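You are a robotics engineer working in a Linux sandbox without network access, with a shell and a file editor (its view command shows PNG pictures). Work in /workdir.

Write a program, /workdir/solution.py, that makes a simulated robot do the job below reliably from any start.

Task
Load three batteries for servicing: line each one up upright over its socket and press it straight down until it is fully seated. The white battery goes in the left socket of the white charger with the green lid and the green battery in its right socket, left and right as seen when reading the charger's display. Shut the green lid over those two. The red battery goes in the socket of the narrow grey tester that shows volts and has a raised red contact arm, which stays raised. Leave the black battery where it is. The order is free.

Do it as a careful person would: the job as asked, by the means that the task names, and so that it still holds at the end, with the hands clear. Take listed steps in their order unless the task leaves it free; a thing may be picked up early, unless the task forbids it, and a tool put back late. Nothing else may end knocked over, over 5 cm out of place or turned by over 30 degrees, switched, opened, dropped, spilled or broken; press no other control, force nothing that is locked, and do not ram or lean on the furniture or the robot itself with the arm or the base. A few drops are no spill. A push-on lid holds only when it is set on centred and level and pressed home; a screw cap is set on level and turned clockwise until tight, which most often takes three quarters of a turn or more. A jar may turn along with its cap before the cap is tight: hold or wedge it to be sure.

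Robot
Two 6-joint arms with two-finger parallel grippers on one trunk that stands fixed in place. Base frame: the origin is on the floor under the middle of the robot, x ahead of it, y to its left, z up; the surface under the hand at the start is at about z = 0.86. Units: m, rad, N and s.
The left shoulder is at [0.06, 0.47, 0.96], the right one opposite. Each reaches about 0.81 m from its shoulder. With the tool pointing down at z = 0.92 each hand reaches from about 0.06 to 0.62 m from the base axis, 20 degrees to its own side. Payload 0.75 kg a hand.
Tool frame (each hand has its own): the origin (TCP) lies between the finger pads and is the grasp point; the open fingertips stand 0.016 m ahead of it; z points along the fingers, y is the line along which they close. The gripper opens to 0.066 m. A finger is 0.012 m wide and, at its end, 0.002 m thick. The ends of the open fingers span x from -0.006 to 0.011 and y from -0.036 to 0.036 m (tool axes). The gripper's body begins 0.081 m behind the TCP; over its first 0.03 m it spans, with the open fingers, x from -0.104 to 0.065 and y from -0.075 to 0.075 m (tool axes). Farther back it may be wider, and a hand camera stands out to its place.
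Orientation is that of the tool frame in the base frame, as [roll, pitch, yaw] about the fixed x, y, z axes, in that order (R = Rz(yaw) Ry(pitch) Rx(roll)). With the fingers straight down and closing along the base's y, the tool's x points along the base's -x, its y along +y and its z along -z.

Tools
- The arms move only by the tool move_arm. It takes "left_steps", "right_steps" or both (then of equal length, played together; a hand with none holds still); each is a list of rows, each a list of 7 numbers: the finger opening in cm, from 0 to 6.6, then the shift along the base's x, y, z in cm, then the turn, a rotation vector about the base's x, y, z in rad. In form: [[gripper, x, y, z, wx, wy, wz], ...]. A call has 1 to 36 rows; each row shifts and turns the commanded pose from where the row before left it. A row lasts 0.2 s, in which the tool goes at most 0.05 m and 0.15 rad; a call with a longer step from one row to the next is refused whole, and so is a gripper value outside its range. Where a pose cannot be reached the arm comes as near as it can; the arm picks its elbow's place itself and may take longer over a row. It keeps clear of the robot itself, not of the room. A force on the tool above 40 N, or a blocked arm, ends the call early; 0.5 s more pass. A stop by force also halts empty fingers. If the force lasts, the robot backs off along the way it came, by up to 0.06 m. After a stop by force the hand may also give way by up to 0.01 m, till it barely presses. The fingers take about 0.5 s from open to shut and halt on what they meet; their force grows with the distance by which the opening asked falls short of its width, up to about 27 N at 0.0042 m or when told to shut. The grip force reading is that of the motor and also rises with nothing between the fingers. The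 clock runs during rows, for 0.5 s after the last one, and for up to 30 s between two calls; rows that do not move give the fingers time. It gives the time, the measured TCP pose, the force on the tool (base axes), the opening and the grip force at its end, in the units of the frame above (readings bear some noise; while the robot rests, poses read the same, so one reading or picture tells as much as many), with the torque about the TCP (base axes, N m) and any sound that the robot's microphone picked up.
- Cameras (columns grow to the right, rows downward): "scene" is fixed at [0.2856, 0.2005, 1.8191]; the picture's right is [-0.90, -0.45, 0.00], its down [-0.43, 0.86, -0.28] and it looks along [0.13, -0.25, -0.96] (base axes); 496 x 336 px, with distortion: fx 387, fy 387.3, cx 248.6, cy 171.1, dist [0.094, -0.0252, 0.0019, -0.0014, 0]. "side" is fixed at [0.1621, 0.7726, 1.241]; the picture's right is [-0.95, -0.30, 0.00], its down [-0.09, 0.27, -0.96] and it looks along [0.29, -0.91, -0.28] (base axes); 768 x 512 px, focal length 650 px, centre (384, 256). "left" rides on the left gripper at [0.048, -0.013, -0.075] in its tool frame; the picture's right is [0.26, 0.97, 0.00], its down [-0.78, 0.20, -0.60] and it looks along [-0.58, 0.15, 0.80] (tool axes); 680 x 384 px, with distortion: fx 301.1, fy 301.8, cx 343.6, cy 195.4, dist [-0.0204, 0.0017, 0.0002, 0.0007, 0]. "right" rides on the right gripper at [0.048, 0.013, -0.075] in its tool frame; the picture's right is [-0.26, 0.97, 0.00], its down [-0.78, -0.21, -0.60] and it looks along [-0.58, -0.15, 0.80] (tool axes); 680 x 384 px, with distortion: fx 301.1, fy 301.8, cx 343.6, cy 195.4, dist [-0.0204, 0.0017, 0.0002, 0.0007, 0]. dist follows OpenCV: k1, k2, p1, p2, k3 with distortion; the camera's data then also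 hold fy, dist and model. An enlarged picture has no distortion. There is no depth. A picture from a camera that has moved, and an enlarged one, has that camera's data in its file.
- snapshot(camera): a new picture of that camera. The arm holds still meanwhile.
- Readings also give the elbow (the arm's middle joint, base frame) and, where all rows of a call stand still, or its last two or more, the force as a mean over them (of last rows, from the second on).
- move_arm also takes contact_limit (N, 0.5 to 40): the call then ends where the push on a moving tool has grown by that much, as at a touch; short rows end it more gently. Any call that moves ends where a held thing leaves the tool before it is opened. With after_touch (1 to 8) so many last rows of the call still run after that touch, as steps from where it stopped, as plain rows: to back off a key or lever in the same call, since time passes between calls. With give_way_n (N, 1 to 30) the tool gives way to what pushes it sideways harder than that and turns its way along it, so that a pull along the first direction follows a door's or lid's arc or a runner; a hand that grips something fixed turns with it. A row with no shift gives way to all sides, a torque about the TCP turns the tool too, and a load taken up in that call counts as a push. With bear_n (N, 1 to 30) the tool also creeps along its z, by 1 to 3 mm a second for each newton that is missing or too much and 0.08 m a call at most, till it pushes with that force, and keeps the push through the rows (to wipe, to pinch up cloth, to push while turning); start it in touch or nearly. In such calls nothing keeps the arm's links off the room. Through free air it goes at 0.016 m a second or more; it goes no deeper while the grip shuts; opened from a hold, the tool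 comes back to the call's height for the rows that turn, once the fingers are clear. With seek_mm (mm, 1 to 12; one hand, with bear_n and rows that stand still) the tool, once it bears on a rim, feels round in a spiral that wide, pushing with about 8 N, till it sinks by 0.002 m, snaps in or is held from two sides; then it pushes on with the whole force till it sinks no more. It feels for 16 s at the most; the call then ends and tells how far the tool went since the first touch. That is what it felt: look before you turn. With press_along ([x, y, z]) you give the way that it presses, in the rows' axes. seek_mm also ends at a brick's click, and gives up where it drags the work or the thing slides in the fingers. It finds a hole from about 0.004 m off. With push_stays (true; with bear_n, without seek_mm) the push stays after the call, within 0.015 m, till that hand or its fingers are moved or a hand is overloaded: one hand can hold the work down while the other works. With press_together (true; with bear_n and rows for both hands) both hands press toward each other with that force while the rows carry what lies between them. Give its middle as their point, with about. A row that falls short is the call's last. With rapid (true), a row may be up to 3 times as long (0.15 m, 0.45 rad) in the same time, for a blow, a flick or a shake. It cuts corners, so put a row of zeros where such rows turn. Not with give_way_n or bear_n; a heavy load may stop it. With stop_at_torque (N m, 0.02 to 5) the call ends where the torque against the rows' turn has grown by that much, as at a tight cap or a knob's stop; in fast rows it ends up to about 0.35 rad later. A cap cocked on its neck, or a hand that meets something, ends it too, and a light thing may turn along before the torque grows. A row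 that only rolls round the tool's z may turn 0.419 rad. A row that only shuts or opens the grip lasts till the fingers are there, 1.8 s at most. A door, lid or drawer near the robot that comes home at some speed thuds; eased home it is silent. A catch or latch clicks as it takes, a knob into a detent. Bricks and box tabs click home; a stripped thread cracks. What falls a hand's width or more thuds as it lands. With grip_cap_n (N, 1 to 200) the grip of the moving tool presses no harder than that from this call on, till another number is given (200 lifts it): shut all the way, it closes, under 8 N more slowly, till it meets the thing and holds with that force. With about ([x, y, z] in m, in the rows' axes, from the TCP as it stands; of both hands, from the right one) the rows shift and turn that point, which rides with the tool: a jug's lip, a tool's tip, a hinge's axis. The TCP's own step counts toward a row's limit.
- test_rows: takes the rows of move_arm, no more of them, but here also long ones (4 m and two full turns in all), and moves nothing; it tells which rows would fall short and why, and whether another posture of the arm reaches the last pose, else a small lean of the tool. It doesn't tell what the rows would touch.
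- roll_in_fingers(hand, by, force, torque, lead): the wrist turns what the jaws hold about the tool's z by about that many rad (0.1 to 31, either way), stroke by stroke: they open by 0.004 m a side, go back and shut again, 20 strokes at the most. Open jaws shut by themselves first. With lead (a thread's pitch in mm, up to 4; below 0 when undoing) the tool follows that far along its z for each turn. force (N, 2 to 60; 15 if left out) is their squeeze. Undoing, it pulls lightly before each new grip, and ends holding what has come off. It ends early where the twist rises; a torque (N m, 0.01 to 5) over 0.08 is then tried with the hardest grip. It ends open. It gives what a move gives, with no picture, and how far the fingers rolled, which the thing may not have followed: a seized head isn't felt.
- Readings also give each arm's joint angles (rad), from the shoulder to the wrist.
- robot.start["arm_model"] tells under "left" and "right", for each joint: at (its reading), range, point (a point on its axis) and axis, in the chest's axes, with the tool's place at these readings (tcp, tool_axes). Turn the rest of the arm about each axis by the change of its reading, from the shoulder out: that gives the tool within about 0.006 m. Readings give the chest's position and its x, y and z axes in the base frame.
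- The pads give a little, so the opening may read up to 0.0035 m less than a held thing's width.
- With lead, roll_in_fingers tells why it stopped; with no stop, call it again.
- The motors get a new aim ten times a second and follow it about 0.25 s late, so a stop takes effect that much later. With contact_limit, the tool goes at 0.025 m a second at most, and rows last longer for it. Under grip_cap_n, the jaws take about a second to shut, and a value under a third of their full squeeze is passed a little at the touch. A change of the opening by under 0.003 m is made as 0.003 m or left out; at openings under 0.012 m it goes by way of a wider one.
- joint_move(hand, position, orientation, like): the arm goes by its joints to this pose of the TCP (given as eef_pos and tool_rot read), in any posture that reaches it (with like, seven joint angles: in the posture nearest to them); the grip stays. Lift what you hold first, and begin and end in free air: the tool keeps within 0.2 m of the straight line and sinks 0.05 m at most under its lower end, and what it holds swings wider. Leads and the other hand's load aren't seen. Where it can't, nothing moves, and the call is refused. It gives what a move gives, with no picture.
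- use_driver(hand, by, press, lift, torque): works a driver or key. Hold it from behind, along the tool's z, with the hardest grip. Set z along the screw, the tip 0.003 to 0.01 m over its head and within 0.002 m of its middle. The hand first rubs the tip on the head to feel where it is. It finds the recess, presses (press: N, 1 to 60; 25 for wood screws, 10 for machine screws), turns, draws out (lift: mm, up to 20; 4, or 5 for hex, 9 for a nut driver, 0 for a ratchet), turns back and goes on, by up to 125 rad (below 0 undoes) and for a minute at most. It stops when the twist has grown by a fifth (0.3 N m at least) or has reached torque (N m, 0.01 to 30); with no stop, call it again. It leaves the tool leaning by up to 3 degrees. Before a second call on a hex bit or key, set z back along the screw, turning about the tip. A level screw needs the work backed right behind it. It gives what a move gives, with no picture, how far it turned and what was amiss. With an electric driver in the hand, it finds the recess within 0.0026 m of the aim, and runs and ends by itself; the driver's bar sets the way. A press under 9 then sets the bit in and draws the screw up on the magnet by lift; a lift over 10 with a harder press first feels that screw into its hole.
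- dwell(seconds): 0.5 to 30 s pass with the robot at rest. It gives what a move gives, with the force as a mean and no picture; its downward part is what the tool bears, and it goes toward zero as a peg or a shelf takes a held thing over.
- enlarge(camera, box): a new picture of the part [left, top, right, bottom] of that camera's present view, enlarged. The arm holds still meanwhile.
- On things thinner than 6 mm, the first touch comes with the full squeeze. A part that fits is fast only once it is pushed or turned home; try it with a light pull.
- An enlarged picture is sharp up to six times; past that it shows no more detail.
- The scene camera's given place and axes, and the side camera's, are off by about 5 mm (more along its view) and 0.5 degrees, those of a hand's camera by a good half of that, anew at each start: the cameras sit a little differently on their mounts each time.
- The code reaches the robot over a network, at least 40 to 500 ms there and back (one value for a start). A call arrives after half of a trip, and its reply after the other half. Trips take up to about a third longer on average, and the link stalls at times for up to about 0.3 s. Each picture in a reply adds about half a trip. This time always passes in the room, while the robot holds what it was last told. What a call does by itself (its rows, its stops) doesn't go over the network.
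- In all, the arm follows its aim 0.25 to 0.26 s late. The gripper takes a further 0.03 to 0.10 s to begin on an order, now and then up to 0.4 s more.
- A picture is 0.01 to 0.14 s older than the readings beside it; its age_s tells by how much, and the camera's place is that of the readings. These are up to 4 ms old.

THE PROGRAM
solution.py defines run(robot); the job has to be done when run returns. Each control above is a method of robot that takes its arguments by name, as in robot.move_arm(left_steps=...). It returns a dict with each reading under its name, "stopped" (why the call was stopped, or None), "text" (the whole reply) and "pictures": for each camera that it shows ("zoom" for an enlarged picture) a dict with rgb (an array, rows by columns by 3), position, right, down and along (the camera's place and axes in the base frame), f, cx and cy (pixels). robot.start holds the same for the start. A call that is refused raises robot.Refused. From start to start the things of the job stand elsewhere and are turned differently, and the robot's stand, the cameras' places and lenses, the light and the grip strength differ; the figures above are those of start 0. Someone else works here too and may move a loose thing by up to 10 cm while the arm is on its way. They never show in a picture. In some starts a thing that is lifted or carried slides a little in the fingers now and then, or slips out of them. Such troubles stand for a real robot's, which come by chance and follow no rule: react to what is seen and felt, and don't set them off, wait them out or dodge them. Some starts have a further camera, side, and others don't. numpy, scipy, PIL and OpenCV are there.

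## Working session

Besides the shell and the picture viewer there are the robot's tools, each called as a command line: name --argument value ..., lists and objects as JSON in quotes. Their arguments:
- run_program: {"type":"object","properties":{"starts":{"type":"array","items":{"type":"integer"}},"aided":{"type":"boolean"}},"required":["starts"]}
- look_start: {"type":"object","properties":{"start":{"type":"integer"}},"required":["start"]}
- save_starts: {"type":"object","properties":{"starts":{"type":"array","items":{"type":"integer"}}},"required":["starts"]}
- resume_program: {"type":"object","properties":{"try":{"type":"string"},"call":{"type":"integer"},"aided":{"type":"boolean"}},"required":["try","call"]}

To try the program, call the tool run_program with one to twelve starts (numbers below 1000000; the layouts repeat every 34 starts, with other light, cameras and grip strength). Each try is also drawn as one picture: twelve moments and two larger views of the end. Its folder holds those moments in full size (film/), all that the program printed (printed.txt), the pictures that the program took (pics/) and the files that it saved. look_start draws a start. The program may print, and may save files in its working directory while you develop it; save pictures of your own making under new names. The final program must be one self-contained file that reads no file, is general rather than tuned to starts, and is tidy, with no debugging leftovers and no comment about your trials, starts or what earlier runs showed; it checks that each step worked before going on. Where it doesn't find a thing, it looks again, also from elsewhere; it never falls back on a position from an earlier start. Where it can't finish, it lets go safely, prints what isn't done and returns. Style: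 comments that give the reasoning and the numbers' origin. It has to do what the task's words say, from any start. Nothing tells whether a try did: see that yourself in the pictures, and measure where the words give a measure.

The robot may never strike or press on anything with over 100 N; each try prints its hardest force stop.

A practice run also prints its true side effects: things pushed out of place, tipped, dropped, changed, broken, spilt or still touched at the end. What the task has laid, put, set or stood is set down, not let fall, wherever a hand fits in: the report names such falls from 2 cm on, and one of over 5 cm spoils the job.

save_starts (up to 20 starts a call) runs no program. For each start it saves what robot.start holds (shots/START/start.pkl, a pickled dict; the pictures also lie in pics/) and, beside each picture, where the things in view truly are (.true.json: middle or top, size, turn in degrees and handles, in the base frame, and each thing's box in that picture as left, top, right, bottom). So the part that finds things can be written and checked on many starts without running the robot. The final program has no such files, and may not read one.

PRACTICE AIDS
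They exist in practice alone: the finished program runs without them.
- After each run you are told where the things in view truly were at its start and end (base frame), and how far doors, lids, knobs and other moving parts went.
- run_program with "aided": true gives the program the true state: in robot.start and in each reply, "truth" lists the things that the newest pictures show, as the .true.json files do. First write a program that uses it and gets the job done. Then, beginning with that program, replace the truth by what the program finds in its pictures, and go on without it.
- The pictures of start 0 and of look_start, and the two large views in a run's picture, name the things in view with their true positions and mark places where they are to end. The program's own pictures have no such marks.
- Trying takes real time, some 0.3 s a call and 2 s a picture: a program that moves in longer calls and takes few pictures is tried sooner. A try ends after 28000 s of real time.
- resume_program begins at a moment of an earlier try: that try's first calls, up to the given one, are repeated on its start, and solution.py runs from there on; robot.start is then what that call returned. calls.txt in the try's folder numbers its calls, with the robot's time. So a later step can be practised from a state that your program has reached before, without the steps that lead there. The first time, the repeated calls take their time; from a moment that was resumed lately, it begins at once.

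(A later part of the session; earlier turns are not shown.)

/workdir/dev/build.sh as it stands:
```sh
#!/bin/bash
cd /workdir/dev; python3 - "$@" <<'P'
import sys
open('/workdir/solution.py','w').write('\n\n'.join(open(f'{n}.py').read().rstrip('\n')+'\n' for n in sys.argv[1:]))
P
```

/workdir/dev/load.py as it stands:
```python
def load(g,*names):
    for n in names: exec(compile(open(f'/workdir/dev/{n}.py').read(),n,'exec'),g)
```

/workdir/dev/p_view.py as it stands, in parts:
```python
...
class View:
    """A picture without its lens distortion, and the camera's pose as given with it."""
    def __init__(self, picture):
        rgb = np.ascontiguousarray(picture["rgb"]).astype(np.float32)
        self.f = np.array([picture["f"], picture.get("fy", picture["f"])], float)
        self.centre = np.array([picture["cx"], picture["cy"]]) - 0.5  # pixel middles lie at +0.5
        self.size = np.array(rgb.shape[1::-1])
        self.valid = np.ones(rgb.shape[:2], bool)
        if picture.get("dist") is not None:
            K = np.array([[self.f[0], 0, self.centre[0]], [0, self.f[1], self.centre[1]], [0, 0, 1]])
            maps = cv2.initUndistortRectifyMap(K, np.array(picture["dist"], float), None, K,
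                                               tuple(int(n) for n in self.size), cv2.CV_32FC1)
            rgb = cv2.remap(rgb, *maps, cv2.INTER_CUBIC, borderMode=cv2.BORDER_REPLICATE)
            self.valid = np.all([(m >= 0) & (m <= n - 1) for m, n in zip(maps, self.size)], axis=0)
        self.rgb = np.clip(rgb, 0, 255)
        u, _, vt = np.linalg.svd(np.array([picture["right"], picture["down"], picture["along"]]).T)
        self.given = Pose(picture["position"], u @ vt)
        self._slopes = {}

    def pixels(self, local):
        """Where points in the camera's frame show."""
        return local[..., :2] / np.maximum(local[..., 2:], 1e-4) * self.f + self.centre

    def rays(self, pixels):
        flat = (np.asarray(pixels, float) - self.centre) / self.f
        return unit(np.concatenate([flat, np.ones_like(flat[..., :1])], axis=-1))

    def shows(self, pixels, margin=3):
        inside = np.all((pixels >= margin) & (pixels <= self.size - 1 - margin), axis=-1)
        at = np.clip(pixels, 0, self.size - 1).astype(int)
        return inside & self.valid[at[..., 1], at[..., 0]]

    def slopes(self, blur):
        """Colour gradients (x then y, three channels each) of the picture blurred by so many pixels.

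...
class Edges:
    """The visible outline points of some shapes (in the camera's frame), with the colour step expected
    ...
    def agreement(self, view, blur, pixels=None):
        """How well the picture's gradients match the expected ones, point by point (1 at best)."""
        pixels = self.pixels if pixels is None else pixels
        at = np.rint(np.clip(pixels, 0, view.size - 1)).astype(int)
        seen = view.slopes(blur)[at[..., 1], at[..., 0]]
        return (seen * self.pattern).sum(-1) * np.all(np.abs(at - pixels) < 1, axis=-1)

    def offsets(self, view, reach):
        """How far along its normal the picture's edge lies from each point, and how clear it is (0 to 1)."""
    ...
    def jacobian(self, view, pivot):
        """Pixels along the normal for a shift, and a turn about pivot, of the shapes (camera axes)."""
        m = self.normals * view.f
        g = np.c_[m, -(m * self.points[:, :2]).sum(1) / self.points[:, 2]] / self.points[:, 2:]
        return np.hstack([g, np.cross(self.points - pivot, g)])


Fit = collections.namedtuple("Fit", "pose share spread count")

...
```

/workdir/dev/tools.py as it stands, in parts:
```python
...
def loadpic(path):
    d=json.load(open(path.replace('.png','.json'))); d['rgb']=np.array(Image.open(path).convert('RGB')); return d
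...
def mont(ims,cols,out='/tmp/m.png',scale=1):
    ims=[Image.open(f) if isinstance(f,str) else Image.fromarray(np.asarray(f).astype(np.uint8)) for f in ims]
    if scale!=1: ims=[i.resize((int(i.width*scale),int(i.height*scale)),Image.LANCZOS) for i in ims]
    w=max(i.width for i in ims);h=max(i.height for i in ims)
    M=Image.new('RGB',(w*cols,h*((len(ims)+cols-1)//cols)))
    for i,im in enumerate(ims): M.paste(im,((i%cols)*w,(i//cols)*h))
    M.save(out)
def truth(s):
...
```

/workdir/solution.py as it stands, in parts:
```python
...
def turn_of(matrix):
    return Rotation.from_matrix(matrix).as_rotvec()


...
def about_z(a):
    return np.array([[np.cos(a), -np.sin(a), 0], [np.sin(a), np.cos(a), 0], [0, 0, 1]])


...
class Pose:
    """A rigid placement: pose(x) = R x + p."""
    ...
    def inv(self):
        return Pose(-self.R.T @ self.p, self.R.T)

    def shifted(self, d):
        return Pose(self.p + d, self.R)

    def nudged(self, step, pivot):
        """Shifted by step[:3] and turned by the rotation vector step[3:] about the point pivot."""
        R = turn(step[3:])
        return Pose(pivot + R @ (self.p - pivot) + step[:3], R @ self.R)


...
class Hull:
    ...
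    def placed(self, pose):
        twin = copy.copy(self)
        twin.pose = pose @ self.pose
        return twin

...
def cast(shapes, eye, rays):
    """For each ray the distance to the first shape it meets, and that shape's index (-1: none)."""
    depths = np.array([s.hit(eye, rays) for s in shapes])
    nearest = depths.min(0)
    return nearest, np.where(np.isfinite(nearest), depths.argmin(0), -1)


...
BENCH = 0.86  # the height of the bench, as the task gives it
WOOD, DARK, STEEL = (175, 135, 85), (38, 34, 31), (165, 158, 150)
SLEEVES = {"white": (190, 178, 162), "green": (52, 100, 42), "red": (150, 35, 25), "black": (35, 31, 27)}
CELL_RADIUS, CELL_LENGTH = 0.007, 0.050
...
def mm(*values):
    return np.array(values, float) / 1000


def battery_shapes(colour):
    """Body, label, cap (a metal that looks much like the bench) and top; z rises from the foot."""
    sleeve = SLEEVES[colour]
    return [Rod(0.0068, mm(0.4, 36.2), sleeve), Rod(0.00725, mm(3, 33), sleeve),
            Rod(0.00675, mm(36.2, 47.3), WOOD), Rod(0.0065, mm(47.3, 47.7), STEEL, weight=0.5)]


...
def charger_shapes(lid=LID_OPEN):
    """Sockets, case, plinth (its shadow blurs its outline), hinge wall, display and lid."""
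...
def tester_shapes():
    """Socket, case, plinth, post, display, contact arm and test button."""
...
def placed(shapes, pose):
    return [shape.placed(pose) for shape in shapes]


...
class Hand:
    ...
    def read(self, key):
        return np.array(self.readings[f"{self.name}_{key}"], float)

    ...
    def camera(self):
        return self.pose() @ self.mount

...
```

run_program --starts '[1,2,11,13]' --aided true

```text
start 1: the program ran to its end; ended at 45 s after 40 calls; force stops 0; side effects: none; picture: runs/010_start1/film.png
truly, at the start (base frame, m): rechargeable battery middle [0.438, 0.026, 0.885], turned 162.0 degrees; battery charger first well top [0.57, 0.03, 0.882], turned -90.0 degrees; rechargeable battery middle [0.388, -0.128, 0.885], turned -116.0 degrees; battery charger second well top [0.57, -0.03, 0.882], turned -90.0 degrees; battery charger lid middle [0.619, 0.0, 0.97], turned to 100.2 degrees (shut 0.0, open 105.0); alkaline battery middle [0.469, 0.338, 0.885], turned 104.0 degrees; battery tester well top [0.47, 0.17, 0.882], turned -90.0 degrees; alkaline battery middle [0.34, -0.02, 0.885], turned 90.0 degrees; battery tester contact lid middle [0.518, 0.17, 0.97], turned to 100.1 degrees (shut 0.0, open 105.0); battery tester test button middle [0.432, 0.142, 0.885], slid to -0.0 (shut 0.0, open 0.003); light bulb middle [0.408, -0.24, 0.917], turned 90.0 degrees; battery tester middle [0.45, 0.17, 0.898], turned -90.0 degrees; light bulb middle [0.408, -0.335, 0.917], turned 90.0 degrees; drive eraser start button middle [0.653, 0.23, 1.003], slid to -0.0 (shut 0.0, open 0.003); bulb stand middle [0.408, -0.335, 0.871], turned -90.0 degrees; battery charger middle [0.55, 0.0, 0.896], turned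 -90.0 degrees
truly, at the end (base frame, m): rechargeable battery middle [0.438, 0.026, 0.885], turned 162.0 degrees; battery charger first well top [0.57, 0.03, 0.882], turned -90.0 degrees; rechargeable battery middle [0.388, -0.128, 0.885], turned -116.0 degrees; battery charger second well top [0.57, -0.03, 0.882], turned -90.0 degrees; battery charger lid middle [0.619, 0.0, 0.97], turned to 100.2 degrees (shut 0.0, open 105.0); alkaline battery middle [0.469, 0.338, 0.885], turned 104.0 degrees; battery tester well top [0.47, 0.17, 0.882], turned -90.0 degrees; light bulb middle [0.408, -0.24, 0.917], turned 90.0 degrees; alkaline battery middle [0.34, -0.02, 0.885], turned 90.0 degrees; battery tester test button middle [0.432, 0.142, 0.885], slid to -0.0 (shut 0.0, open 0.003); light bulb middle [0.408, -0.335, 0.917], turned 90.0 degrees; battery tester middle [0.45, 0.17, 0.898], turned -90.0 degrees; battery tester contact lid middle [0.518, 0.17, 0.97], turned to 100.1 degrees (shut 0.0, open 105.0); bulb stand middle [0.408, -0.335, 0.871], turned -90.0 degrees; light bulb middle [0.408, -0.43, 0.917], turned 90.0 degrees
truly, parts that move: battery charger lid turns from 0 (shut) to 105 (open) degrees: 100.2 at the start, 100.2 to 100.2 on the way, 100.2 at the end; battery tester contact lid turns from 0 (shut) to 105 (open) degrees: 100.1 at the start, 100.1 to 100.1 on the way, 100.1 at the end; battery tester test button slides from 0 (shut) to 3 (open) mm: -0 at the start, -0 to -0 on the way, -0 at the end; drive eraser start button slides from 0 (shut) to 3 (open) mm: -0 at the start, -0 to -0 on the way, -0 at the end; drive eraser drawer slides from 0 (shut) to 170 (open) mm: 0 at the start, 0 to 0 on the way, 0 at the end
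0 0 True [-1.  -3.1 -2.4] [-0.   0.8 -0.5] 2.8
0 1 True [ 0.1 -2.9 -1.7] [ 0.3  0.2 -0.4] 3.0
0 2 True [ 0.4 -0.3 -1.5] [ 0.  0. -0.] 0.1
0 3 True [ 0.7  0.6 -1.4] [ 0.  -0.1 -0.1] 3.2
0 4 True [-0.1  0.5 -3.7] [-0.2  0.1 -0.1] 4.5
0 5 True [-0.9  0.5 -4.2] [-0.3  0.2 -0.1] -3.9
1 0 True [-0.7 -0.4  8.5] [ 0.2 -0.3 -0.1] -4.2
1 1 True [ 0.3 -0.2 -0.2] [-0.1  0.  -0.1] 0.4
1 2 True [ 0.7  0.8 -0.3] [-0.  -0.1 -0.1] 2.8
1 3 True [-0.1  0.9 -3.9] [-0.2  0.1 -0. ] 4.8
1 4 True [1.3 1.3 2.7] [ 0.1 -0.2 -0.1] -3.7
1 5 True [-0.2  1.1 -5. ] [-0.3  0.2 -0. ] 3.9
2 0 True [ 0. -0. -8.] [-0.7  0.6 -0. ] 2.7
2 1 True [-0.5  0.  -5.4] [-1.   0.9 -0. ] -6.5
2 2 True [-0.6 -0.8  0.9] [-0.9  0.8 -0. ] -5.9
2 3 True [ 0.6 -1.   5.8] [-0.6  0.5 -0. ] -5.1
2 4 True [ 0.4 -0.7 -0.2] [-0.7  0.6 -0. ] 4.7
2 5 True [ 0.4 -0.7 -0.3] [-0.7  0.6 -0. ] 3.4
3 0 True [-2.  -1.3  3.9] [-0.5  0.4 -0. ] -4.9
3 1 True [0.2 0.2 9.3] [ 0.  -0.1 -0.1] -2.7
3 2 True [0.4 0.4 1.6] [ 0.2 -0.3 -0. ] 5.5
3 3 True [ 0.1  0.5 -1.8] [ 0.  -0.1 -0. ] 5.3
3 4 True [ 0.2  0.4 -0.8] [ 0.1 -0.2 -0. ] -3.7
3 5 True [ 0.2  0.4 -0.9] [ 0.1 -0.2 -0. ] -1.5

start 2: the program ran to its end; ended at 58 s after 40 calls; force stops 0; side effects: none; picture: runs/010_start2/film.png
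truly, at the start (base frame, m): rechargeable battery middle [0.384, -0.022, 0.885], turned 78.0 degrees; battery charger first well top [0.57, -0.07, 0.882], turned -90.0 degrees; rechargeable battery middle [0.449, -0.168, 0.885], turned -72.0 degrees; battery charger second well top [0.57, -0.13, 0.882], turned -90.0 degrees; battery charger lid middle [0.619, -0.1, 0.97], turned to 100.2 degrees (shut 0.0, open 105.0); alkaline battery middle [0.462, 0.267, 0.885], turned -17.0 degrees; battery tester well top [0.47, 0.07, 0.882], turned -90.0 degrees; alkaline battery middle [0.34, -0.12, 0.885], turned 90.0 degrees; light bulb middle [0.408, -0.34, 0.917], turned 90.0 degrees; battery tester test button middle [0.432, 0.042, 0.885], slid to -0.0 (shut 0.0, open 0.003); battery tester contact lid middle [0.518, 0.07, 0.97], turned to 100.1 degrees (shut 0.0, open 105.0); battery tester middle [0.45, 0.07, 0.898], turned -90.0 degrees; light bulb middle [0.408, -0.435, 0.917], turned 90.0 degrees; battery charger middle [0.55, -0.1, 0.896], turned -90.0 degrees; bulb stand middle [0.408, -0.435, 0.871], turned -90.0 degrees; hard drive middle [0.378, 0.385, 0.873], turned -90.0 degrees
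truly, at the end (base frame, m): rechargeable battery middle [0.384, -0.022, 0.885], turned 78.0 degrees; battery charger first well top [0.57, -0.07, 0.882], turned -90.0 degrees; rechargeable battery middle [0.449, -0.168, 0.885], turned -72.0 degrees; battery charger second well top [0.57, -0.13, 0.882], turned -90.0 degrees; battery charger lid middle [0.619, -0.1, 0.97], turned to 100.2 degrees (shut 0.0, open 105.0); alkaline battery middle [0.462, 0.267, 0.885], turned -17.0 degrees; battery tester well top [0.47, 0.07, 0.882], turned -90.0 degrees; alkaline battery middle [0.34, -0.12, 0.885], turned 90.0 degrees; light bulb middle [0.408, -0.34, 0.917], turned 90.0 degrees; hard drive middle [0.378, 0.385, 0.873], turned -90.0 degrees; light bulb middle [0.408, -0.435, 0.917], turned 90.0 degrees; battery tester test button middle [0.432, 0.042, 0.885], slid to -0.0 (shut 0.0, open 0.003); battery tester middle [0.45, 0.07, 0.898], turned -90.0 degrees
truly, parts that move: battery charger lid turns from 0 (shut) to 105 (open) degrees: 100.2 at the start, 100.2 to 100.2 on the way, 100.2 at the end; battery tester test button slides from 0 (shut) to 3 (open) mm: -0 at the start, -0 to -0 on the way, -0 at the end; battery tester contact lid turns from 0 (shut) to 105 (open) degrees: 100.1 at the start, 100.1 to 100.1 on the way, 100.1 at the end; drive eraser start button slides from 0 (shut) to 3 (open) mm: -0 at the start, -0 to -0 on the way, -0 at the end; drive eraser drawer slides from 0 (shut) to 170 (open) mm: 0 at the start, 0 to 0 on the way, 0 at the end
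0 0 True [ 0.1  2.7 -5.2] [ 0.1  0.9 -0.2] 0.2
0 1 True [ 1.6  0.8 -3.9] [-0.1  0.  -0.1] -0.4
0 2 True [ 0.8 -0.9 -4.4] [-0.3  0.3 -0.1] -1.6
0 3 True [-0.7 -0.6 -5.9] [-0.7  0.7 -0.1] -5.0
0 4 True [-1.2  0.  -4.1] [-1.   1.1 -0.2] -7.6
0 5 True [-0.1 -0.1  1. ] [-1.   1.  -0.2] -7.9
1 0 True [-0.5 -0.1 16.9] [ 1.  -1.4  0.3] -1.8
1 1 True [ 0.8 -0.8  1.2] [ 0.2 -0.1 -0.1] -2.0
1 2 True [ 1.4 -0.8  1.3] [ 0.2 -0.2 -0.1] 4.5
1 3 True [ 0.9  0.  -1.2] [ 0.2 -0.2 -0.1] 5.1
1 4 True [-0.3  0.1 -3.8] [ 0.1  0.  -0.1] 3.9
1 5 True [-1.1  0.1 -4.5] [-0.1  0.3 -0.1] -2.3
2 0 True [ 0.7  0.  -1.7] [-0.3  0.4 -0.1] -1.2
2 1 True [ 0.5  0.2 -1.8] [-0.3  0.4 -0.1] -0.3
2 2 True [-0.7  0.4 -2.8] [-0.5  0.8 -0.1] -2.2
2 3 True [-1.7  0.4 -3.5] [-0.8  1.1 -0.1] -3.5
2 4 True [-1.8  0.3 -1.3] [-0.9  1.2 -0.1] -6.5
2 5 True [0.6 0.1 6.2] [-0.5  0.8 -0.1] -6.1
3 0 True [-0.6 -0.8 10. ] [-0.1  0.3 -0.1] -0.6
3 1 True [ 2.4 -0.7  7.6] [ 0.5 -0.5 -0.1] 5.9
3 2 True [ 0.5  0.4 -1.3] [ 0.4 -0.4 -0.1] 5.8
3 3 True [-0.2  0.3 -2.6] [ 0.2 -0.2 -0.1] 3.8
3 4 True [-0.8  0.4 -3.4] [ 0.1 -0.  -0.1] 0.6
3 5 True [-2.2  0.3 -4.9] [-0.3  0.4 -0.1] -4.0

start 11: the program ran to its end; ended at 55 s after 40 calls; force stops 0; side effects: none; picture: runs/010_start11/film.png
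truly, at the start (base frame, m): rechargeable battery middle [0.495, -0.096, 0.885], turned -3.0 degrees; battery charger first well top [0.62, -0.12, 0.882], turned -90.0 degrees; rechargeable battery middle [0.501, -0.314, 0.885], turned 24.0 degrees; battery charger second well top [0.62, -0.18, 0.882], turned -90.0 degrees; battery charger lid middle [0.669, -0.15, 0.97], turned to 100.2 degrees (shut 0.0, open 105.0); alkaline battery middle [0.515, 0.092, 0.885], turned 108.0 degrees; battery tester well top [0.52, 0.02, 0.882], turned -90.0 degrees; alkaline battery middle [0.39, -0.17, 0.885], turned 90.0 degrees; light bulb middle [0.458, -0.39, 0.917], turned 90.0 degrees; battery tester test button middle [0.482, -0.008, 0.885], slid to -0.0 (shut 0.0, open 0.003); battery tester contact lid middle [0.568, 0.02, 0.97], turned to 100.1 degrees (shut 0.0, open 105.0); light bulb middle [0.458, -0.485, 0.917], turned 90.0 degrees; battery tester middle [0.5, 0.02, 0.898], turned -90.0 degrees; bulb stand middle [0.458, -0.485, 0.871], turned -90.0 degrees; battery charger middle [0.6, -0.15, 0.896], turned -90.0 degrees; hard drive middle [0.428, 0.335, 0.873], turned -90.0 degrees
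truly, at the end (base frame, m): rechargeable battery middle [0.495, -0.096, 0.885], turned -3.0 degrees; battery charger first well top [0.62, -0.12, 0.882], turned -90.0 degrees; rechargeable battery middle [0.501, -0.314, 0.885], turned 24.0 degrees; battery charger second well top [0.62, -0.18, 0.882], turned -90.0 degrees; battery charger lid middle [0.669, -0.15, 0.97], turned to 100.2 degrees (shut 0.0, open 105.0); alkaline battery middle [0.515, 0.092, 0.885], turned 108.0 degrees; battery tester well top [0.52, 0.02, 0.882], turned -90.0 degrees; alkaline battery middle [0.39, -0.17, 0.885], turned 90.0 degrees; hard drive middle [0.428, 0.335, 0.873], turned -90.0 degrees
truly, parts that move: battery charger lid turns from 0 (shut) to 105 (open) degrees: 100.2 at the start, 100.2 to 100.2 on the way, 100.2 at the end; battery tester test button slides from 0 (shut) to 3 (open) mm: -0 at the start, -0 to -0 on the way, -0 at the end; battery tester contact lid turns from 0 (shut) to 105 (open) degrees: 100.1 at the start, 100.1 to 100.1 on the way, 100.1 at the end; drive eraser start button slides from 0 (shut) to 3 (open) mm: -0 at the start, -0 to -0 on the way, -0 at the end; drive eraser drawer slides from 0 (shut) to 170 (open) mm: 0 at the start, 0 to 0 on the way, 0 at the end
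0 0 True [-2.2 -0.4  1.3] [ 0.4  0.  -0.2] 4.2
0 1 True [-2.  -0.4 -3.1] [ 0.1  0.3 -0.3] 2.5
0 2 True [ 1.1 -0.4 -1.5] [ 0.2  0.1 -0.3] -2.4
0 3 True [ 1.1 -0.4 -1.4] [ 0.2  0.1 -0.3] -1.1
0 4 True [ 0.7  0.1 -1.8] [ 0.1  0.4 -0.3] -0.8
0 5 True [ 0.3  0.3 -2.1] [-0.2  0.4  0.1] -1.1
1 0 True [-1.8 -0.6  5.9] [0. 0. 0.] -3.2
1 1 True [-0.2 -0.6  0.5] [0.1 0.  0.1] 3.0
1 2 True [-0.3  0.1 -2. ] [-0.   0.2  0.1] 0.4
1 3 True [-0.1  0.1 -1.9] [-0.   0.2  0.1] -1.5
1 4 True [0.4 0.4 0.2] [-0.   0.2  0.1] -3.0
1 5 True [0.5 0.3 0.4] [-0.   0.2  0.1] -1.0
2 0 True [ 0.9 -1.  -4. ] [-0.2  0.4  0.1] 4.0
2 1 True [ 0.4 -1.1 -5.1] [-0.2  0.4  0.1] -0.3
2 2 True [-0.5  0.8 -5.8] [-0.4  0.7 -0. ] -0.7
2 3 True [-1.7  1.1 -4.4] [-0.8  1.2 -0. ] -6.8
2 4 True [0.1 1.3 3.4] [-0.7  1.   0.1] -5.1
2 5 True [0.8 0.2 5. ] [-0.5  0.8  0.1] 1.0
3 0 True [-0.2 -0.8  8.6] [-0.1  0.2 -0. ] 2.4
3 1 True [ 0.9 -0.8  6.7] [ 0.2 -0.4 -0. ] 5.6
3 2 True [-0.1 -0.8  0.7] [ 0.3 -0.3  0.1] 5.4
3 3 True [-0.1 -0.4 -0.2] [ 0.3 -0.3  0.1] 5.0
3 4 True [-0.2 -0.3 -0.7] [ 0.2 -0.4 -0. ] 4.9
3 5 True [-0.3  0.7 -1.2] [ 0.1 -0.3 -0. ] 1.7

start 13: the program ran to its end; ended at 47 s after 40 calls; force stops 0; side effects: none; picture: runs/010_start13/film.png
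truly, at the start (base frame, m): rechargeable battery middle [0.508, -0.131, 0.885], turned 180.0 degrees; battery charger first well top [0.62, -0.12, 0.882], turned -90.0 degrees; rechargeable battery middle [0.462, -0.296, 0.885], turned 89.0 degrees; battery charger second well top [0.62, -0.18, 0.882], turned -90.0 degrees; battery charger lid middle [0.669, -0.15, 0.97], turned to 100.2 degrees (shut 0.0, open 105.0); alkaline battery middle [0.495, 0.176, 0.885], turned 14.0 degrees; battery tester well top [0.52, 0.02, 0.882], turned -90.0 degrees; alkaline battery middle [0.39, -0.17, 0.885], turned 90.0 degrees; battery tester test button middle [0.482, -0.008, 0.885], slid to -0.0 (shut 0.0, open 0.003); light bulb middle [0.458, -0.39, 0.917], turned 90.0 degrees; battery tester contact lid middle [0.568, 0.02, 0.97], turned to 100.1 degrees (shut 0.0, open 105.0); battery tester middle [0.5, 0.02, 0.898], turned -90.0 degrees; light bulb middle [0.458, -0.485, 0.917], turned 90.0 degrees; hard drive middle [0.428, 0.335, 0.873], turned -90.0 degrees; battery charger middle [0.6, -0.15, 0.896], turned -90.0 degrees; bulb stand middle [0.458, -0.485, 0.871], turned -90.0 degrees
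truly, at the end (base frame, m): rechargeable battery middle [0.508, -0.131, 0.885], turned 180.0 degrees; battery charger first well top [0.62, -0.12, 0.882], turned -90.0 degrees; rechargeable battery middle [0.462, -0.296, 0.885], turned 89.0 degrees; battery charger second well top [0.62, -0.18, 0.882], turned -90.0 degrees; battery charger lid middle [0.669, -0.15, 0.97], turned to 100.2 degrees (shut 0.0, open 105.0); alkaline battery middle [0.495, 0.176, 0.885], turned 14.0 degrees; battery tester well top [0.52, 0.02, 0.882], turned -90.0 degrees; alkaline battery middle [0.39, -0.17, 0.885], turned 90.0 degrees; hard drive middle [0.428, 0.335, 0.873], turned -90.0 degrees
truly, parts that move: battery charger lid turns from 0 (shut) to 105 (open) degrees: 100.2 at the start, 100.2 to 100.2 on the way, 100.2 at the end; battery tester test button slides from 0 (shut) to 3 (open) mm: -0 at the start, -0 to -0 on the way, -0 at the end; battery tester contact lid turns from 0 (shut) to 105 (open) degrees: 100.1 at the start, 100.1 to 100.1 on the way, 100.1 at the end; drive eraser start button slides from 0 (shut) to 3 (open) mm: -0 at the start, -0 to -0 on the way, -0 at the end; drive eraser drawer slides from 0 (shut) to 170 (open) mm: 0 at the start, 0 to 0 on the way, 0 at the end
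0 0 True [ 1.2  0.2 -1.8] [0.4 0.2 0. ] 3.1
0 1 True [ 1.3 -0.  -1.9] [ 0.4  0.1 -0.1] 0.8
0 2 True [ 0.9 -0.1 -2.2] [ 0.1  0.2 -0.1] -0.1
0 3 True [ 0.7 -0.1 -2.6] [ 0.1  0.3 -0. ] 1.0
0 4 True [-0.  -0.2 -3.4] [-0.   0.5 -0. ] 0.2
0 5 True [-1.3 -0.1 -4.6] [-0.3  1.   0.1] -3.1
1 0 True [-3.2 -0.7  9.1] [ 0.1 -0.7 -0. ] -2.1
1 1 True [ 0.8 -0.6  1.2] [ 0.  -0.4 -0.1] -4.1
1 2 True [ 1.  -0.6  1.1] [ 0.  -0.4 -0.1] 2.9
1 3 True [ 1.5 -0.4  1. ] [ 0.1 -0.6 -0.1] 6.1
1 4 True [ 0.1  0.  -4. ] [-0.  -0.3 -0.1] 4.4
1 5 True [-0.7  0.1 -4.8] [-0.2  0.  -0.1] -1.9
2 0 True [ 1.  -0.7 -2. ] [-0.1  0.1 -0.1] -0.4
2 1 True [ 0.3  1.3 -2.7] [-0.2  0.4 -0.1] -0.5
2 2 True [-1.   0.9 -3.7] [-0.5  0.8 -0.1] -4.3
2 3 True [-1.5  0.4 -2.1] [-0.6  1.   0. ] -6.6
2 4 True [-0.2  0.3  2.9] [-0.5  0.8 -0. ] -5.9
2 5 True [0.1 0.2 3.4] [-0.5  0.8 -0. ] -0.1
3 0 True [-0.7 -1.   8.6] [-0.1  0.3 -0.1] -1.7
3 1 True [ 2.3 -0.9  8.3] [ 0.3 -0.6 -0.1] 5.9
3 2 True [ 1.1 -0.8 -0.2] [ 0.3 -0.6 -0.1] 6.3
3 3 True [-0.7  0.3 -4.5] [ 0.1 -0.3 -0.1] 5.6
3 4 True [-1.7  0.2 -5.7] [-0.  -0.  -0.1] -2.3
3 5 True [-1.   0.2 -0.6] [-0.1  0.2 -0.1] -4.4
```

```bash
cd /workdir; ls runs/010_start1/pics | grep png | tr '\n' ' '; python3 - <<'E'
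import sys; sys.path.insert(0,'dev')
from load import load; load(globals(),'p_head','p_geom','tools')
L=[]
for s in(1,2,11,13):
    d=f'runs/010_start{s}/pics/'; L+=[sorted(glob.glob(d+'*scene.png'))[-1]]+sorted(glob.glob(d+'*zoom.png'))[:3]
mont(L,4,scale=.8)
L=[]
for s in(1,2,13):
    d=f'runs/010_start{s}/pics/'; L+=sorted(glob.glob(d+'*left.png'))[1:2]+sorted(glob.glob(d+'*right.png'))[1:3]
mont(L,3,out='/tmp/m2.png',scale=.7)
E
```

```text
000_left.png 000_right.png 000_scene.png 000_side.png 004_scene.png 005_zoom.png 006_zoom.png 007_zoom.png 008_zoom.png 010_left.png 014_right.png 022_right.png 030_right.png 
```

View /tmp/m.png

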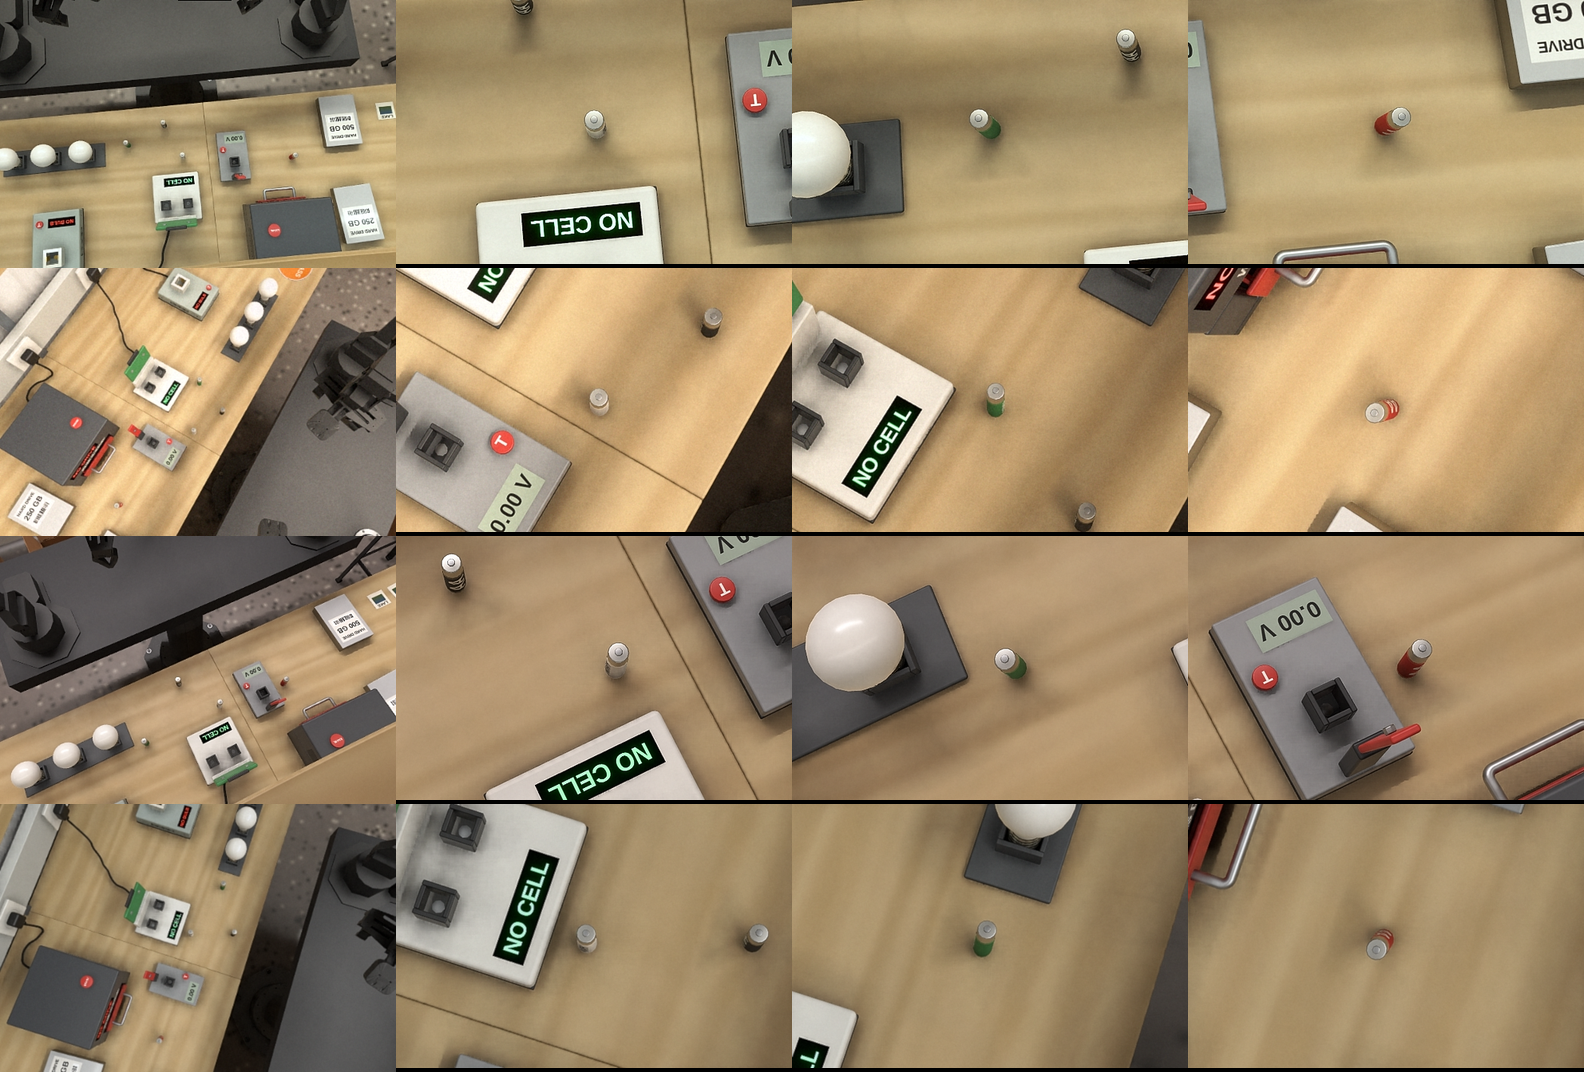

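View /tmp/m2.png

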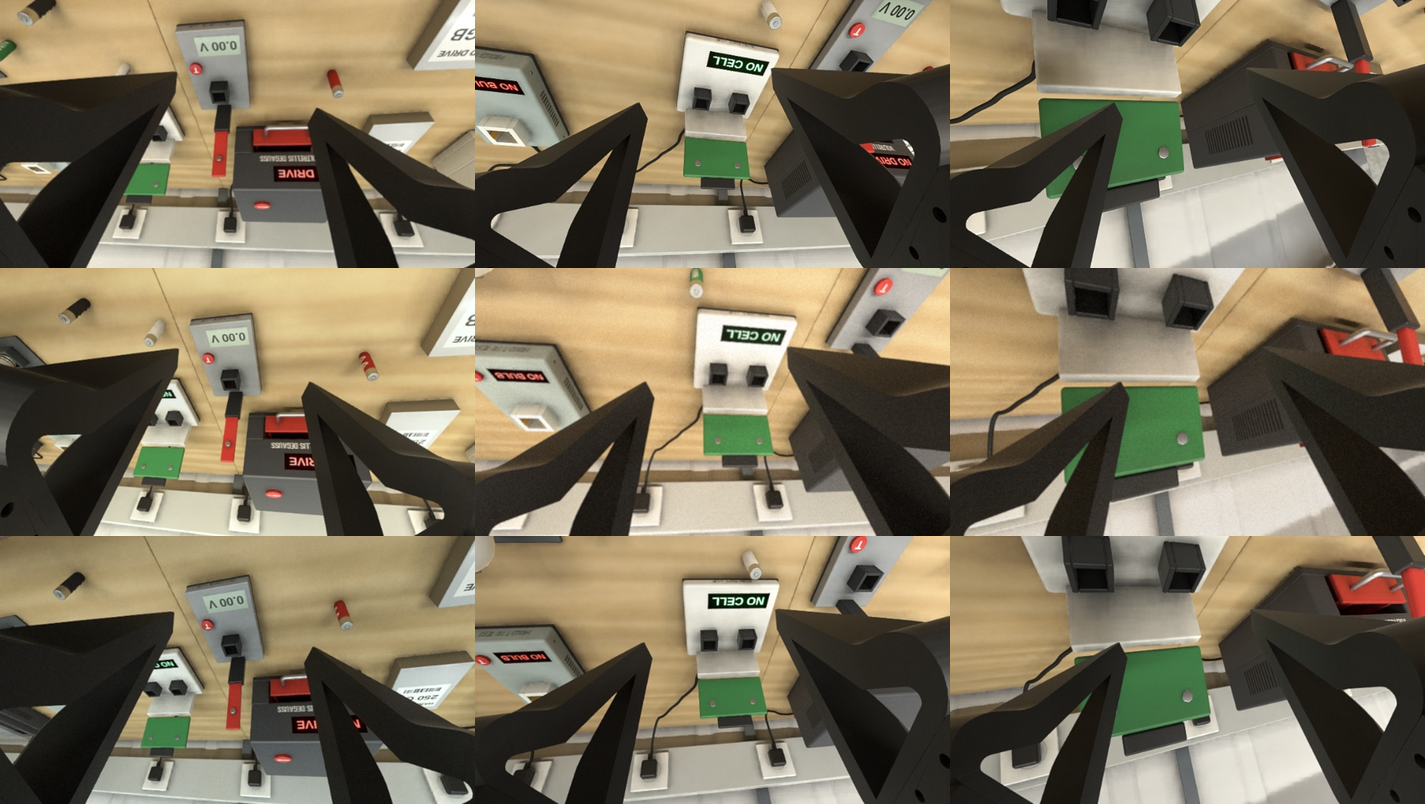

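```bash
cd /workdir
python3 - <<'E'
s=open('dev/p_view.py').read()
s=s.replace('''        self._slopes = {}

    def pixels''','''        self._slopes = {}
        # Light and colour cast differ from camera to camera, so colours are judged against the bench's.
        warmth = np.log((self.rgb[..., :2] + 5) / (self.rgb[..., 1:] + 5))
        woody = np.all((warmth > [0.08, 0.2]) & (warmth < [0.45, 0.65]), axis=2) & (self.rgb[..., 0] > 70)
        self.wood = np.median(self.rgb[woody], axis=0) if woody.mean() > 0.02 else np.array(WOOD, float)

    def classes(self):
        """Masks of the pixels that have the bench's colour or that of one of the batteries."""
        r, g, b = np.moveaxis((cv2.GaussianBlur(self.rgb, (0, 0), 0.7) + 5) / (self.wood + 5), -1, 0)
        redness, blueness = np.log(r / g), np.log(b / r)
        red, green = (redness > 0.3) & (r > 0.25), (redness < -0.42) & (g > 0.2) & (g > 0.85 * b)
        black = (r < 0.36) & ~red & ~green
        white = (blueness > 0.17) & (r > 0.45) & ~red & ~green
        wood = (np.abs(redness) < 0.17) & (blueness < 0.17) & ~black
        return {"wood": wood, "red": red, "green": green, "black": black, "white": white}

    def pixels''')
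s=s[:s.index('Fit = collections')]+'''Fit = collections.namedtuple("Fit", "pose share count")


def refine(view, shapes, pose, prior, sigma, others=(), reaches=(8, 5, 3, 2, 2), pivot=(0, 0, 0), swell=0.3):
    """Fit the pose (in the camera's frame) of a set of shapes to the picture's edges.

    sigma: how far the pose may lie from `prior`, as three shifts and three turns in the shapes' own
    axes about their point `pivot`. swell: by how many pixels the whole outline may look too wide or
    too narrow. Gives the pose, the share of the outline found within 1.5 pixels of it, and the number
    of outline points.
    """
    share, count = 0.0, 0
    for reach in reaches:
        edges = Edges(view, placed(shapes, pose), others)
        count = len(edges)
        if count < 8:
            return Fit(pose, 0.0, count)
        gap, clear = edges.offsets(view, reach)
        axes, centre = block_diag(prior.R, prior.R), pose(pivot)
        J = np.c_[edges.jacobian(view, centre) @ axes, np.ones(count)]
        off = np.r_[np.r_[centre - prior(pivot), turn_of(pose.R @ prior.R.T)] @ axes, 0]
        stiff, step = 1 / np.square([*sigma, swell]), np.zeros(7)
        # Neighbouring points share their errors, so each counts as being good to a pixel only.
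        for scale in np.array([1.0, 0.6, 0.4, 0.3, 0.3]) * reach:
            w = edges.weight * clear / (1 + ((gap - J @ step) / scale) ** 2) ** 2
            step = np.linalg.solve(J.T @ (w[:, None] * J) + np.diag(stiff), J.T @ (w * gap) - stiff * off)
        pose = pose.nudged(axes @ step[:6], centre)
        share = np.average(clear * (np.abs(gap - J @ step) < 1.5), weights=edges.weight)
    return Fit(pose, share, count)


def sweep(view, shapes, poses, shifts, others=()):
    """Try each pose with each shift (all in the camera's frame; the shifts form a regular grid).
    Gives the best shifted pose for each, the one whose outline agrees most with the picture first."""
    found = []
    for pose in poses:
        pitch = np.linalg.norm(shifts[1] - shifts[0]) * view.f[0] / np.linalg.norm(pose.p)
        blur = float(np.clip(np.round(0.7 * pitch), 1, 5))
        edges = Edges(view, placed(shapes, pose), others, spacing=2 + 2 * blur)
        if len(edges) >= 6:
            scores = edges.agreement(view, blur, view.pixels(edges.points + shifts[:, None])) @ edges.weight
            found.append((scores.max() / np.sqrt(edges.weight.sum()), pose.shifted(shifts[scores.argmax()])))
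    return [pose for _, pose in sorted(found, key=lambda pair: -pair[0])]


def grid(radii, step):
    """Points on a regular grid that reaches so far from the origin along x, y and z."""
    return step * np.array(list(itertools.product(*(range(-n, n + 1) for n in np.rint(np.divide(radii, step)).astype(int)))))
'''
open('dev/p_view.py','w').write(s)
E
cat > dev/p_find.py <<'E'
# ----------------------------------------------------------------------------------------------
# Finding things in a picture. `camera` is the camera's pose and `scenery` the shapes of other
# things that are known, both in the base frame.
# ----------------------------------------------------------------------------------------------
FREE, FIXED = 1.0, 1e-4  # spreads for what a fit may and may not change
MIDDLE = np.array([0.0, 0.0, CELL_LENGTH / 2])  # of a battery, in its own frame


def find_device(view, camera, shapes):
    """The pose of a device that stands anywhere in reach, its display more or less toward the robot."""
    eye = camera.inv()
    guesses = [eye @ Pose([0.5, 0, BENCH] + spot, about_z(yaw))
               for spot in grid((0.16, 0.32, 0), 0.16) for yaw in np.radians(np.arange(-50, 51, 10))]
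    fits = [refine(view, shapes, pose, pose, (0.01, 0.01, FIXED, FIXED, FIXED, 0.2), reaches=(4, 3, 2, 2))
            for pose in sweep(view, shapes, guesses, grid((0.08, 0.08, 0), 0.005) @ eye.R.T)[:5]]
    best = max(fits, key=lambda fit: fit.share * fit.count, default=None)
    return camera @ best.pose if best and best.share > 0.4 else None


def sleeve_share(view, colour, pose, others):
    """The share of a battery's visible sleeve that has this colour; 0 if too little of it shows."""
    shapes = placed(battery_shapes(colour), pose)
    pixels = np.unique(np.rint(view.pixels(pose(MIDDLE + grid((0.006, 0.006, 0.024), 0.001)))), axis=0)
    pixels = pixels[view.shows(pixels)]
    _, met = cast([*shapes, *others], np.zeros(3), view.rays(pixels))
    columns, rows = pixels[(met == 0) | (met == 1)].astype(int).T
    return view.classes()[colour][rows, columns].mean() if len(rows) >= 30 else 0.0


def find_battery(view, camera, colour, guesses, radius, scenery):
    """The pose of the battery of this colour, if it rests within `radius` (along the bench) of one of
    the guessed poses; else None."""
    eye, shapes = camera.inv(), battery_shapes(colour)
    others, guesses = placed(scenery, eye), [eye @ guess for guess in guesses]
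    guesses = [guess for guess in guesses if view.shows(view.pixels(guess(MIDDLE)), margin=0)]
    best = None
    for pose in sweep(view, shapes, guesses, grid((radius, radius, 0), 0.0015) @ eye.R.T)[:6]:
        # It may shift along the bench and turn about the vertical; the camera's height is less sure.
        vertical = np.abs(eye.R[:, 2] @ pose.R) > 0.5
        sigma = (*np.where(vertical, 0.003, 0.01), *np.where(vertical, 0.3, 0.01))
        fit = refine(view, shapes, pose, pose, sigma, others, (5, 3, 2, 2), MIDDLE)
        share = sleeve_share(view, colour, fit.pose, others)
        LOG.append((colour, round(fit.share, 2), fit.count, round(share, 2), (camera @ fit.pose).p))
        if fit.share > 0.5 and share > 0.4 and (best is None or fit.share + share > best[0]):
            best = fit.share + share, camera @ fit.pose
    return best and best[1]
E
cat > dev/t_find.py <<'E'
import sys,time; sys.path.insert(0,'/workdir/dev')
from load import load; load(globals(),'p_head','p_geom','p_shapes','p_view','p_things','p_hand','p_find','tools')
LOG=[]
if sys.argv[1]=='dev':
  for s in range(34):
    v=View(pickle.load(open(f'shots/{s}/start.pkl','rb'))['pictures']['scene']); T=truth(s); t=time.time(); out=[]
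    for n,S in(('charger',charger_shapes()),('tester',tester_shapes())):
        p=find_device(v,v.given,S)
        if p is None: out.append(None); continue
        f=refine(v,S,v.given.inv()@p,v.given.inv()@p,[FIXED]*6,reaches=(2,))
        out+=[((p.p-T[n])*1000).round(0)[:2],round(np.degrees(turn_of(p.R)[2]),1),round(f.share,2)]
    print(s,*out,round(time.time()-t,1))
else:
  for s in(1,2,11,13):
    d=f'runs/010_start{s}/pics/'; T=truth(s); v=View(loadpic(sorted(glob.glob(d+'*scene.png'))[-1]))
    sc=placed(charger_shapes(),c:=find_device(v,v.given,charger_shapes()))+placed(tester_shapes(),find_device(v,v.given,tester_shapes()))
    for f in sorted(glob.glob(d+'*zoom.png')):
        v=View(loadpic(f)); t=time.time(); out=[]
        for col in SLEEVES:
            LOG.clear(); p=find_battery(v,v.given,col,[Pose([.5,0,BENCH]+g) for g in grid((.24,.54,0),.06)],.03,sc)
            tr=T[col]+c.p-T['charger']; vis=v.shows(v.pixels(v.given.inv()(tr+MIDDLE)),10)
            good=[l[1:4] for l in LOG if np.linalg.norm(l[4]-tr)<.008]; bad=max([(min(l[1],l[3]),*l[1:4]) for l in LOG if np.linalg.norm(l[4]-tr)>.012],default=None)
            if vis or p or (bad and bad[0]>.25): out.append(f"{col}:{'vis' if vis else ''} {None if p is None else ((p.p-tr)*1000).round(0)} {np.array(good[:1]).ravel()} bad {np.array(bad[1:]) if bad else ''};")
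        print(s,*out,round(time.time()-t,1))
E
python3 dev/t_find.py dev & python3 dev/t_find.py bat > /tmp/o2; wait; cat /tmp/o2
```

```text
0 [ 4. 11.] 0.2 0.98 [ 3. 12.] 0.3 0.65 10.7
1 [-8. -1.] 0.1 0.94 [-9. -1.] 0.7 0.7 8.5
2 [-1. -2.] 0.0 0.97 [-1. -2.] 0.3 0.56 8.7
3 [-4. -7.] 0.0 0.97 [-2. -9.] 0.8 0.65 8.1
4 [13.  6.] -0.4 0.97 [13.  8.] 0.2 0.72 6.9
5 [-3.  5.] -0.2 0.95 [-3.  5.] -0.3 0.67 8.5
6 [4. 9.] -0.2 0.96 [4. 9.] 0.1 0.65 8.2
7 [-1. -5.] 0.5 0.96 [-2. -5.] 0.7 0.68 8.9
8 [11.  5.] 0.3 0.98 [9. 4.] 0.4 0.61 7.2
9 [3. 2.] 0.5 0.97 [2. 4.] 0.8 0.66 7.9
10 [2. 1.] 0.0 0.97 [ 3. -2.] 1.0 0.82 7.1
11 [-0. 15.] -0.4 0.95 [-1. 16.] 0.5 0.77 8.4
12 [-7.  1.] -0.4 0.96 [-5. -1.] 0.0 0.82 6.4
13 [6. 2.] 0.3 0.98 [6. 1.] 0.5 0.65 7.9
14 [0. 4.] -0.0 0.96 [-1.  5.] 0.9 0.67 6.6
15 [2. 7.] -0.6 0.98 [3. 9.] -0.8 0.67 6.8
16 [-0. -1.] -0.2 0.98 [ 0. -1.] 0.0 0.59 6.5
17 [ 2. 10.] -0.4 0.96 [ 2. 12.] 0.2 0.65 6.3
18 [-2.  0.] 0.2 0.97 [-3. -1.] 0.8 0.73 7.5
19 [-4.  2.] -0.3 0.98 [-3.  1.] 0.5 0.6 6.8
20 [-3. -4.] 0.4 0.97 [-3. -3.] 0.8 0.58 6.3
21 [4. 6.] -0.1 0.96 [4. 6.] 0.1 0.62 5.9
22 [-9.  3.] 0.2 0.94 [-11.   4.] 0.6 0.66 6.3
23 [3. 5.] -0.3 0.97 [3. 5.] 0.0 0.74 6.2
24 [-6. -6.] 0.4 0.97 [-7. -6.] 1.2 0.55 7.9
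25 [-8.  4.] 0.1 0.97 [-8.  3.] -0.8 0.6 7.4
26 [-2. -1.] -0.4 0.98 [-1. -1.] -0.0 0.6 7.8
27 [-4. -1.] -0.2 0.97 [-4. -2.] 0.2 0.76 6.9
28 [-4.  6.] -0.2 0.97 [-4.  4.] 0.9 0.76 6.0
29 [-1. -4.] -0.2 0.97 [-0. -4.] 0.2 0.81 7.5
30 [4. 2.] 0.8 0.98 [2. 3.] 1.0 0.78 9.0
31 [-1. -4.] 0.3 0.97 [-1. -4.] 1.1 0.53 9.6
32 [1. 0.] -0.4 0.96 [2. 0.] 0.3 0.68 6.6
33 [  4. -10.] 0.2 0.97 [  5. -12.] 0.6 0.7 7.4
1 white:vis None [] bad [ 0.34 31.    1.  ]; green: None [] bad [ 0.45 18.    0.46]; black: None [] bad [ 0.46 18.    0.33]; 1.5
1 white: None [] bad [ 0.36 47.    0.61]; green:vis [-0. -1. -0.] [ 0.88 47.    0.61] bad [ 0.93 46.    0.  ]; black:vis None [ 0.94 46.    0.31] bad [ 0.31 45.    0.1 ]; 1.7
1 white: [135. 422.  -0.] [] bad [ 0.57 27.    1.  ]; red:vis [-1.  1. -0.] [ 0.83 45.    0.83] bad [ 0.47 27.    0.  ]; 1.6
1 white:vis None [] bad [ 0.27 46.    0.86]; green:vis [-0. -1. -0.] [ 0.89 47.    0.62] bad [ 0.93 46.    0.  ]; black:vis None [ 0.94 46.    0.34] bad [ 0.35 44.    1.  ]; 2.1
2 white:vis [ 4. -5. -0.] [ 0.6  40.    0.92] bad [ 0.58 18.    0.6 ]; green: None [] bad [ 0.39 30.    0.75]; black:vis [-0.  1. -0.] [ 0.72 42.    0.7 ] bad [ 0.35 41.    1.  ]; 2.2
2 white: [127. -40.  -0.] [] bad [ 0.53 23.    0.48]; green:vis [-1.  1. -0.] [ 0.72 42.    0.61] bad [ 0.44 28.    0.62]; black:vis None [] bad [ 0.42 28.    0.37]; 2.2
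2 white: [187. 241.   0.] [] bad [ 0.57 25.    0.65]; red:vis [ 1.  1. -0.] [ 0.7  43.    0.52] bad [ 0.16 43.    0.12]; 2.0
2 white:vis [-0.  1.  0.] [ 0.82 37.    0.87] bad [ 0.47 40.    0.64]; green:vis [-0.  1. -0.] [ 0.7 38.   0.6] bad [ 0.44 28.    0.81]; black:vis [-1.  1. -0.] [ 0.65 42.    0.67] bad [ 0.43 41.    1.  ]; 2.0
11 white:vis None [] bad [ 0.3 42.   0.8]; green: None [] bad [ 0.29 21.    0.62]; black:vis None [ 0.96 48.    0.39] bad [ 0.29 21.    0.38]; 2.2
11 white: None [] bad [ 0.31 49.    1.  ]; green:vis [-0. -1. -0.] [ 0.91 49.    0.41] bad [ 0.34 51.    0.  ]; 1.9
11 white: None [] bad [ 0.4  50.    0.52]; red:vis [-1.  2. -0.] [ 0.86 50.    0.85] bad [ 0.23 30.    0.97]; 1.8
11 white:vis None [] bad [ 0.32 50.    0.63]; black:vis None [ 0.93 48.    0.37] bad [ 0.4 50.   1. ]; 2.1
13 white:vis None [] bad [ 0.5  43.    0.68]; green: None [] bad [ 0.35 26.    0.55]; black:vis [ 1. -0. -0.] [ 0.65 45.    0.51] bad [ 0.37 24.    0.74]; 2.0
13 white: [ 52. -43.  -0.] [] bad [ 0.5  19.    0.54]; green:vis [ 1.  0. -0.] [ 0.89 44.    0.68] bad [ 0.36 40.    0.  ]; black: None [] bad [ 0.38 39.    0.88]; 2.3
13 white: None [] bad [ 0.36 44.    0.9 ]; red:vis [-1. -1.  0.] [ 0.74 47.    0.45] bad [ 0.22 44.    0.28]; black: None [] bad [ 0.28 43.    0.7 ]; 1.8
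13 white:vis [-119.  -45.   -0.] [] bad [ 0.55 43.    0.68]; black:vis [ 1. -0. -0.] [ 0.66 45.    0.49] bad [ 0.3 38.   1. ]; 2.0
```

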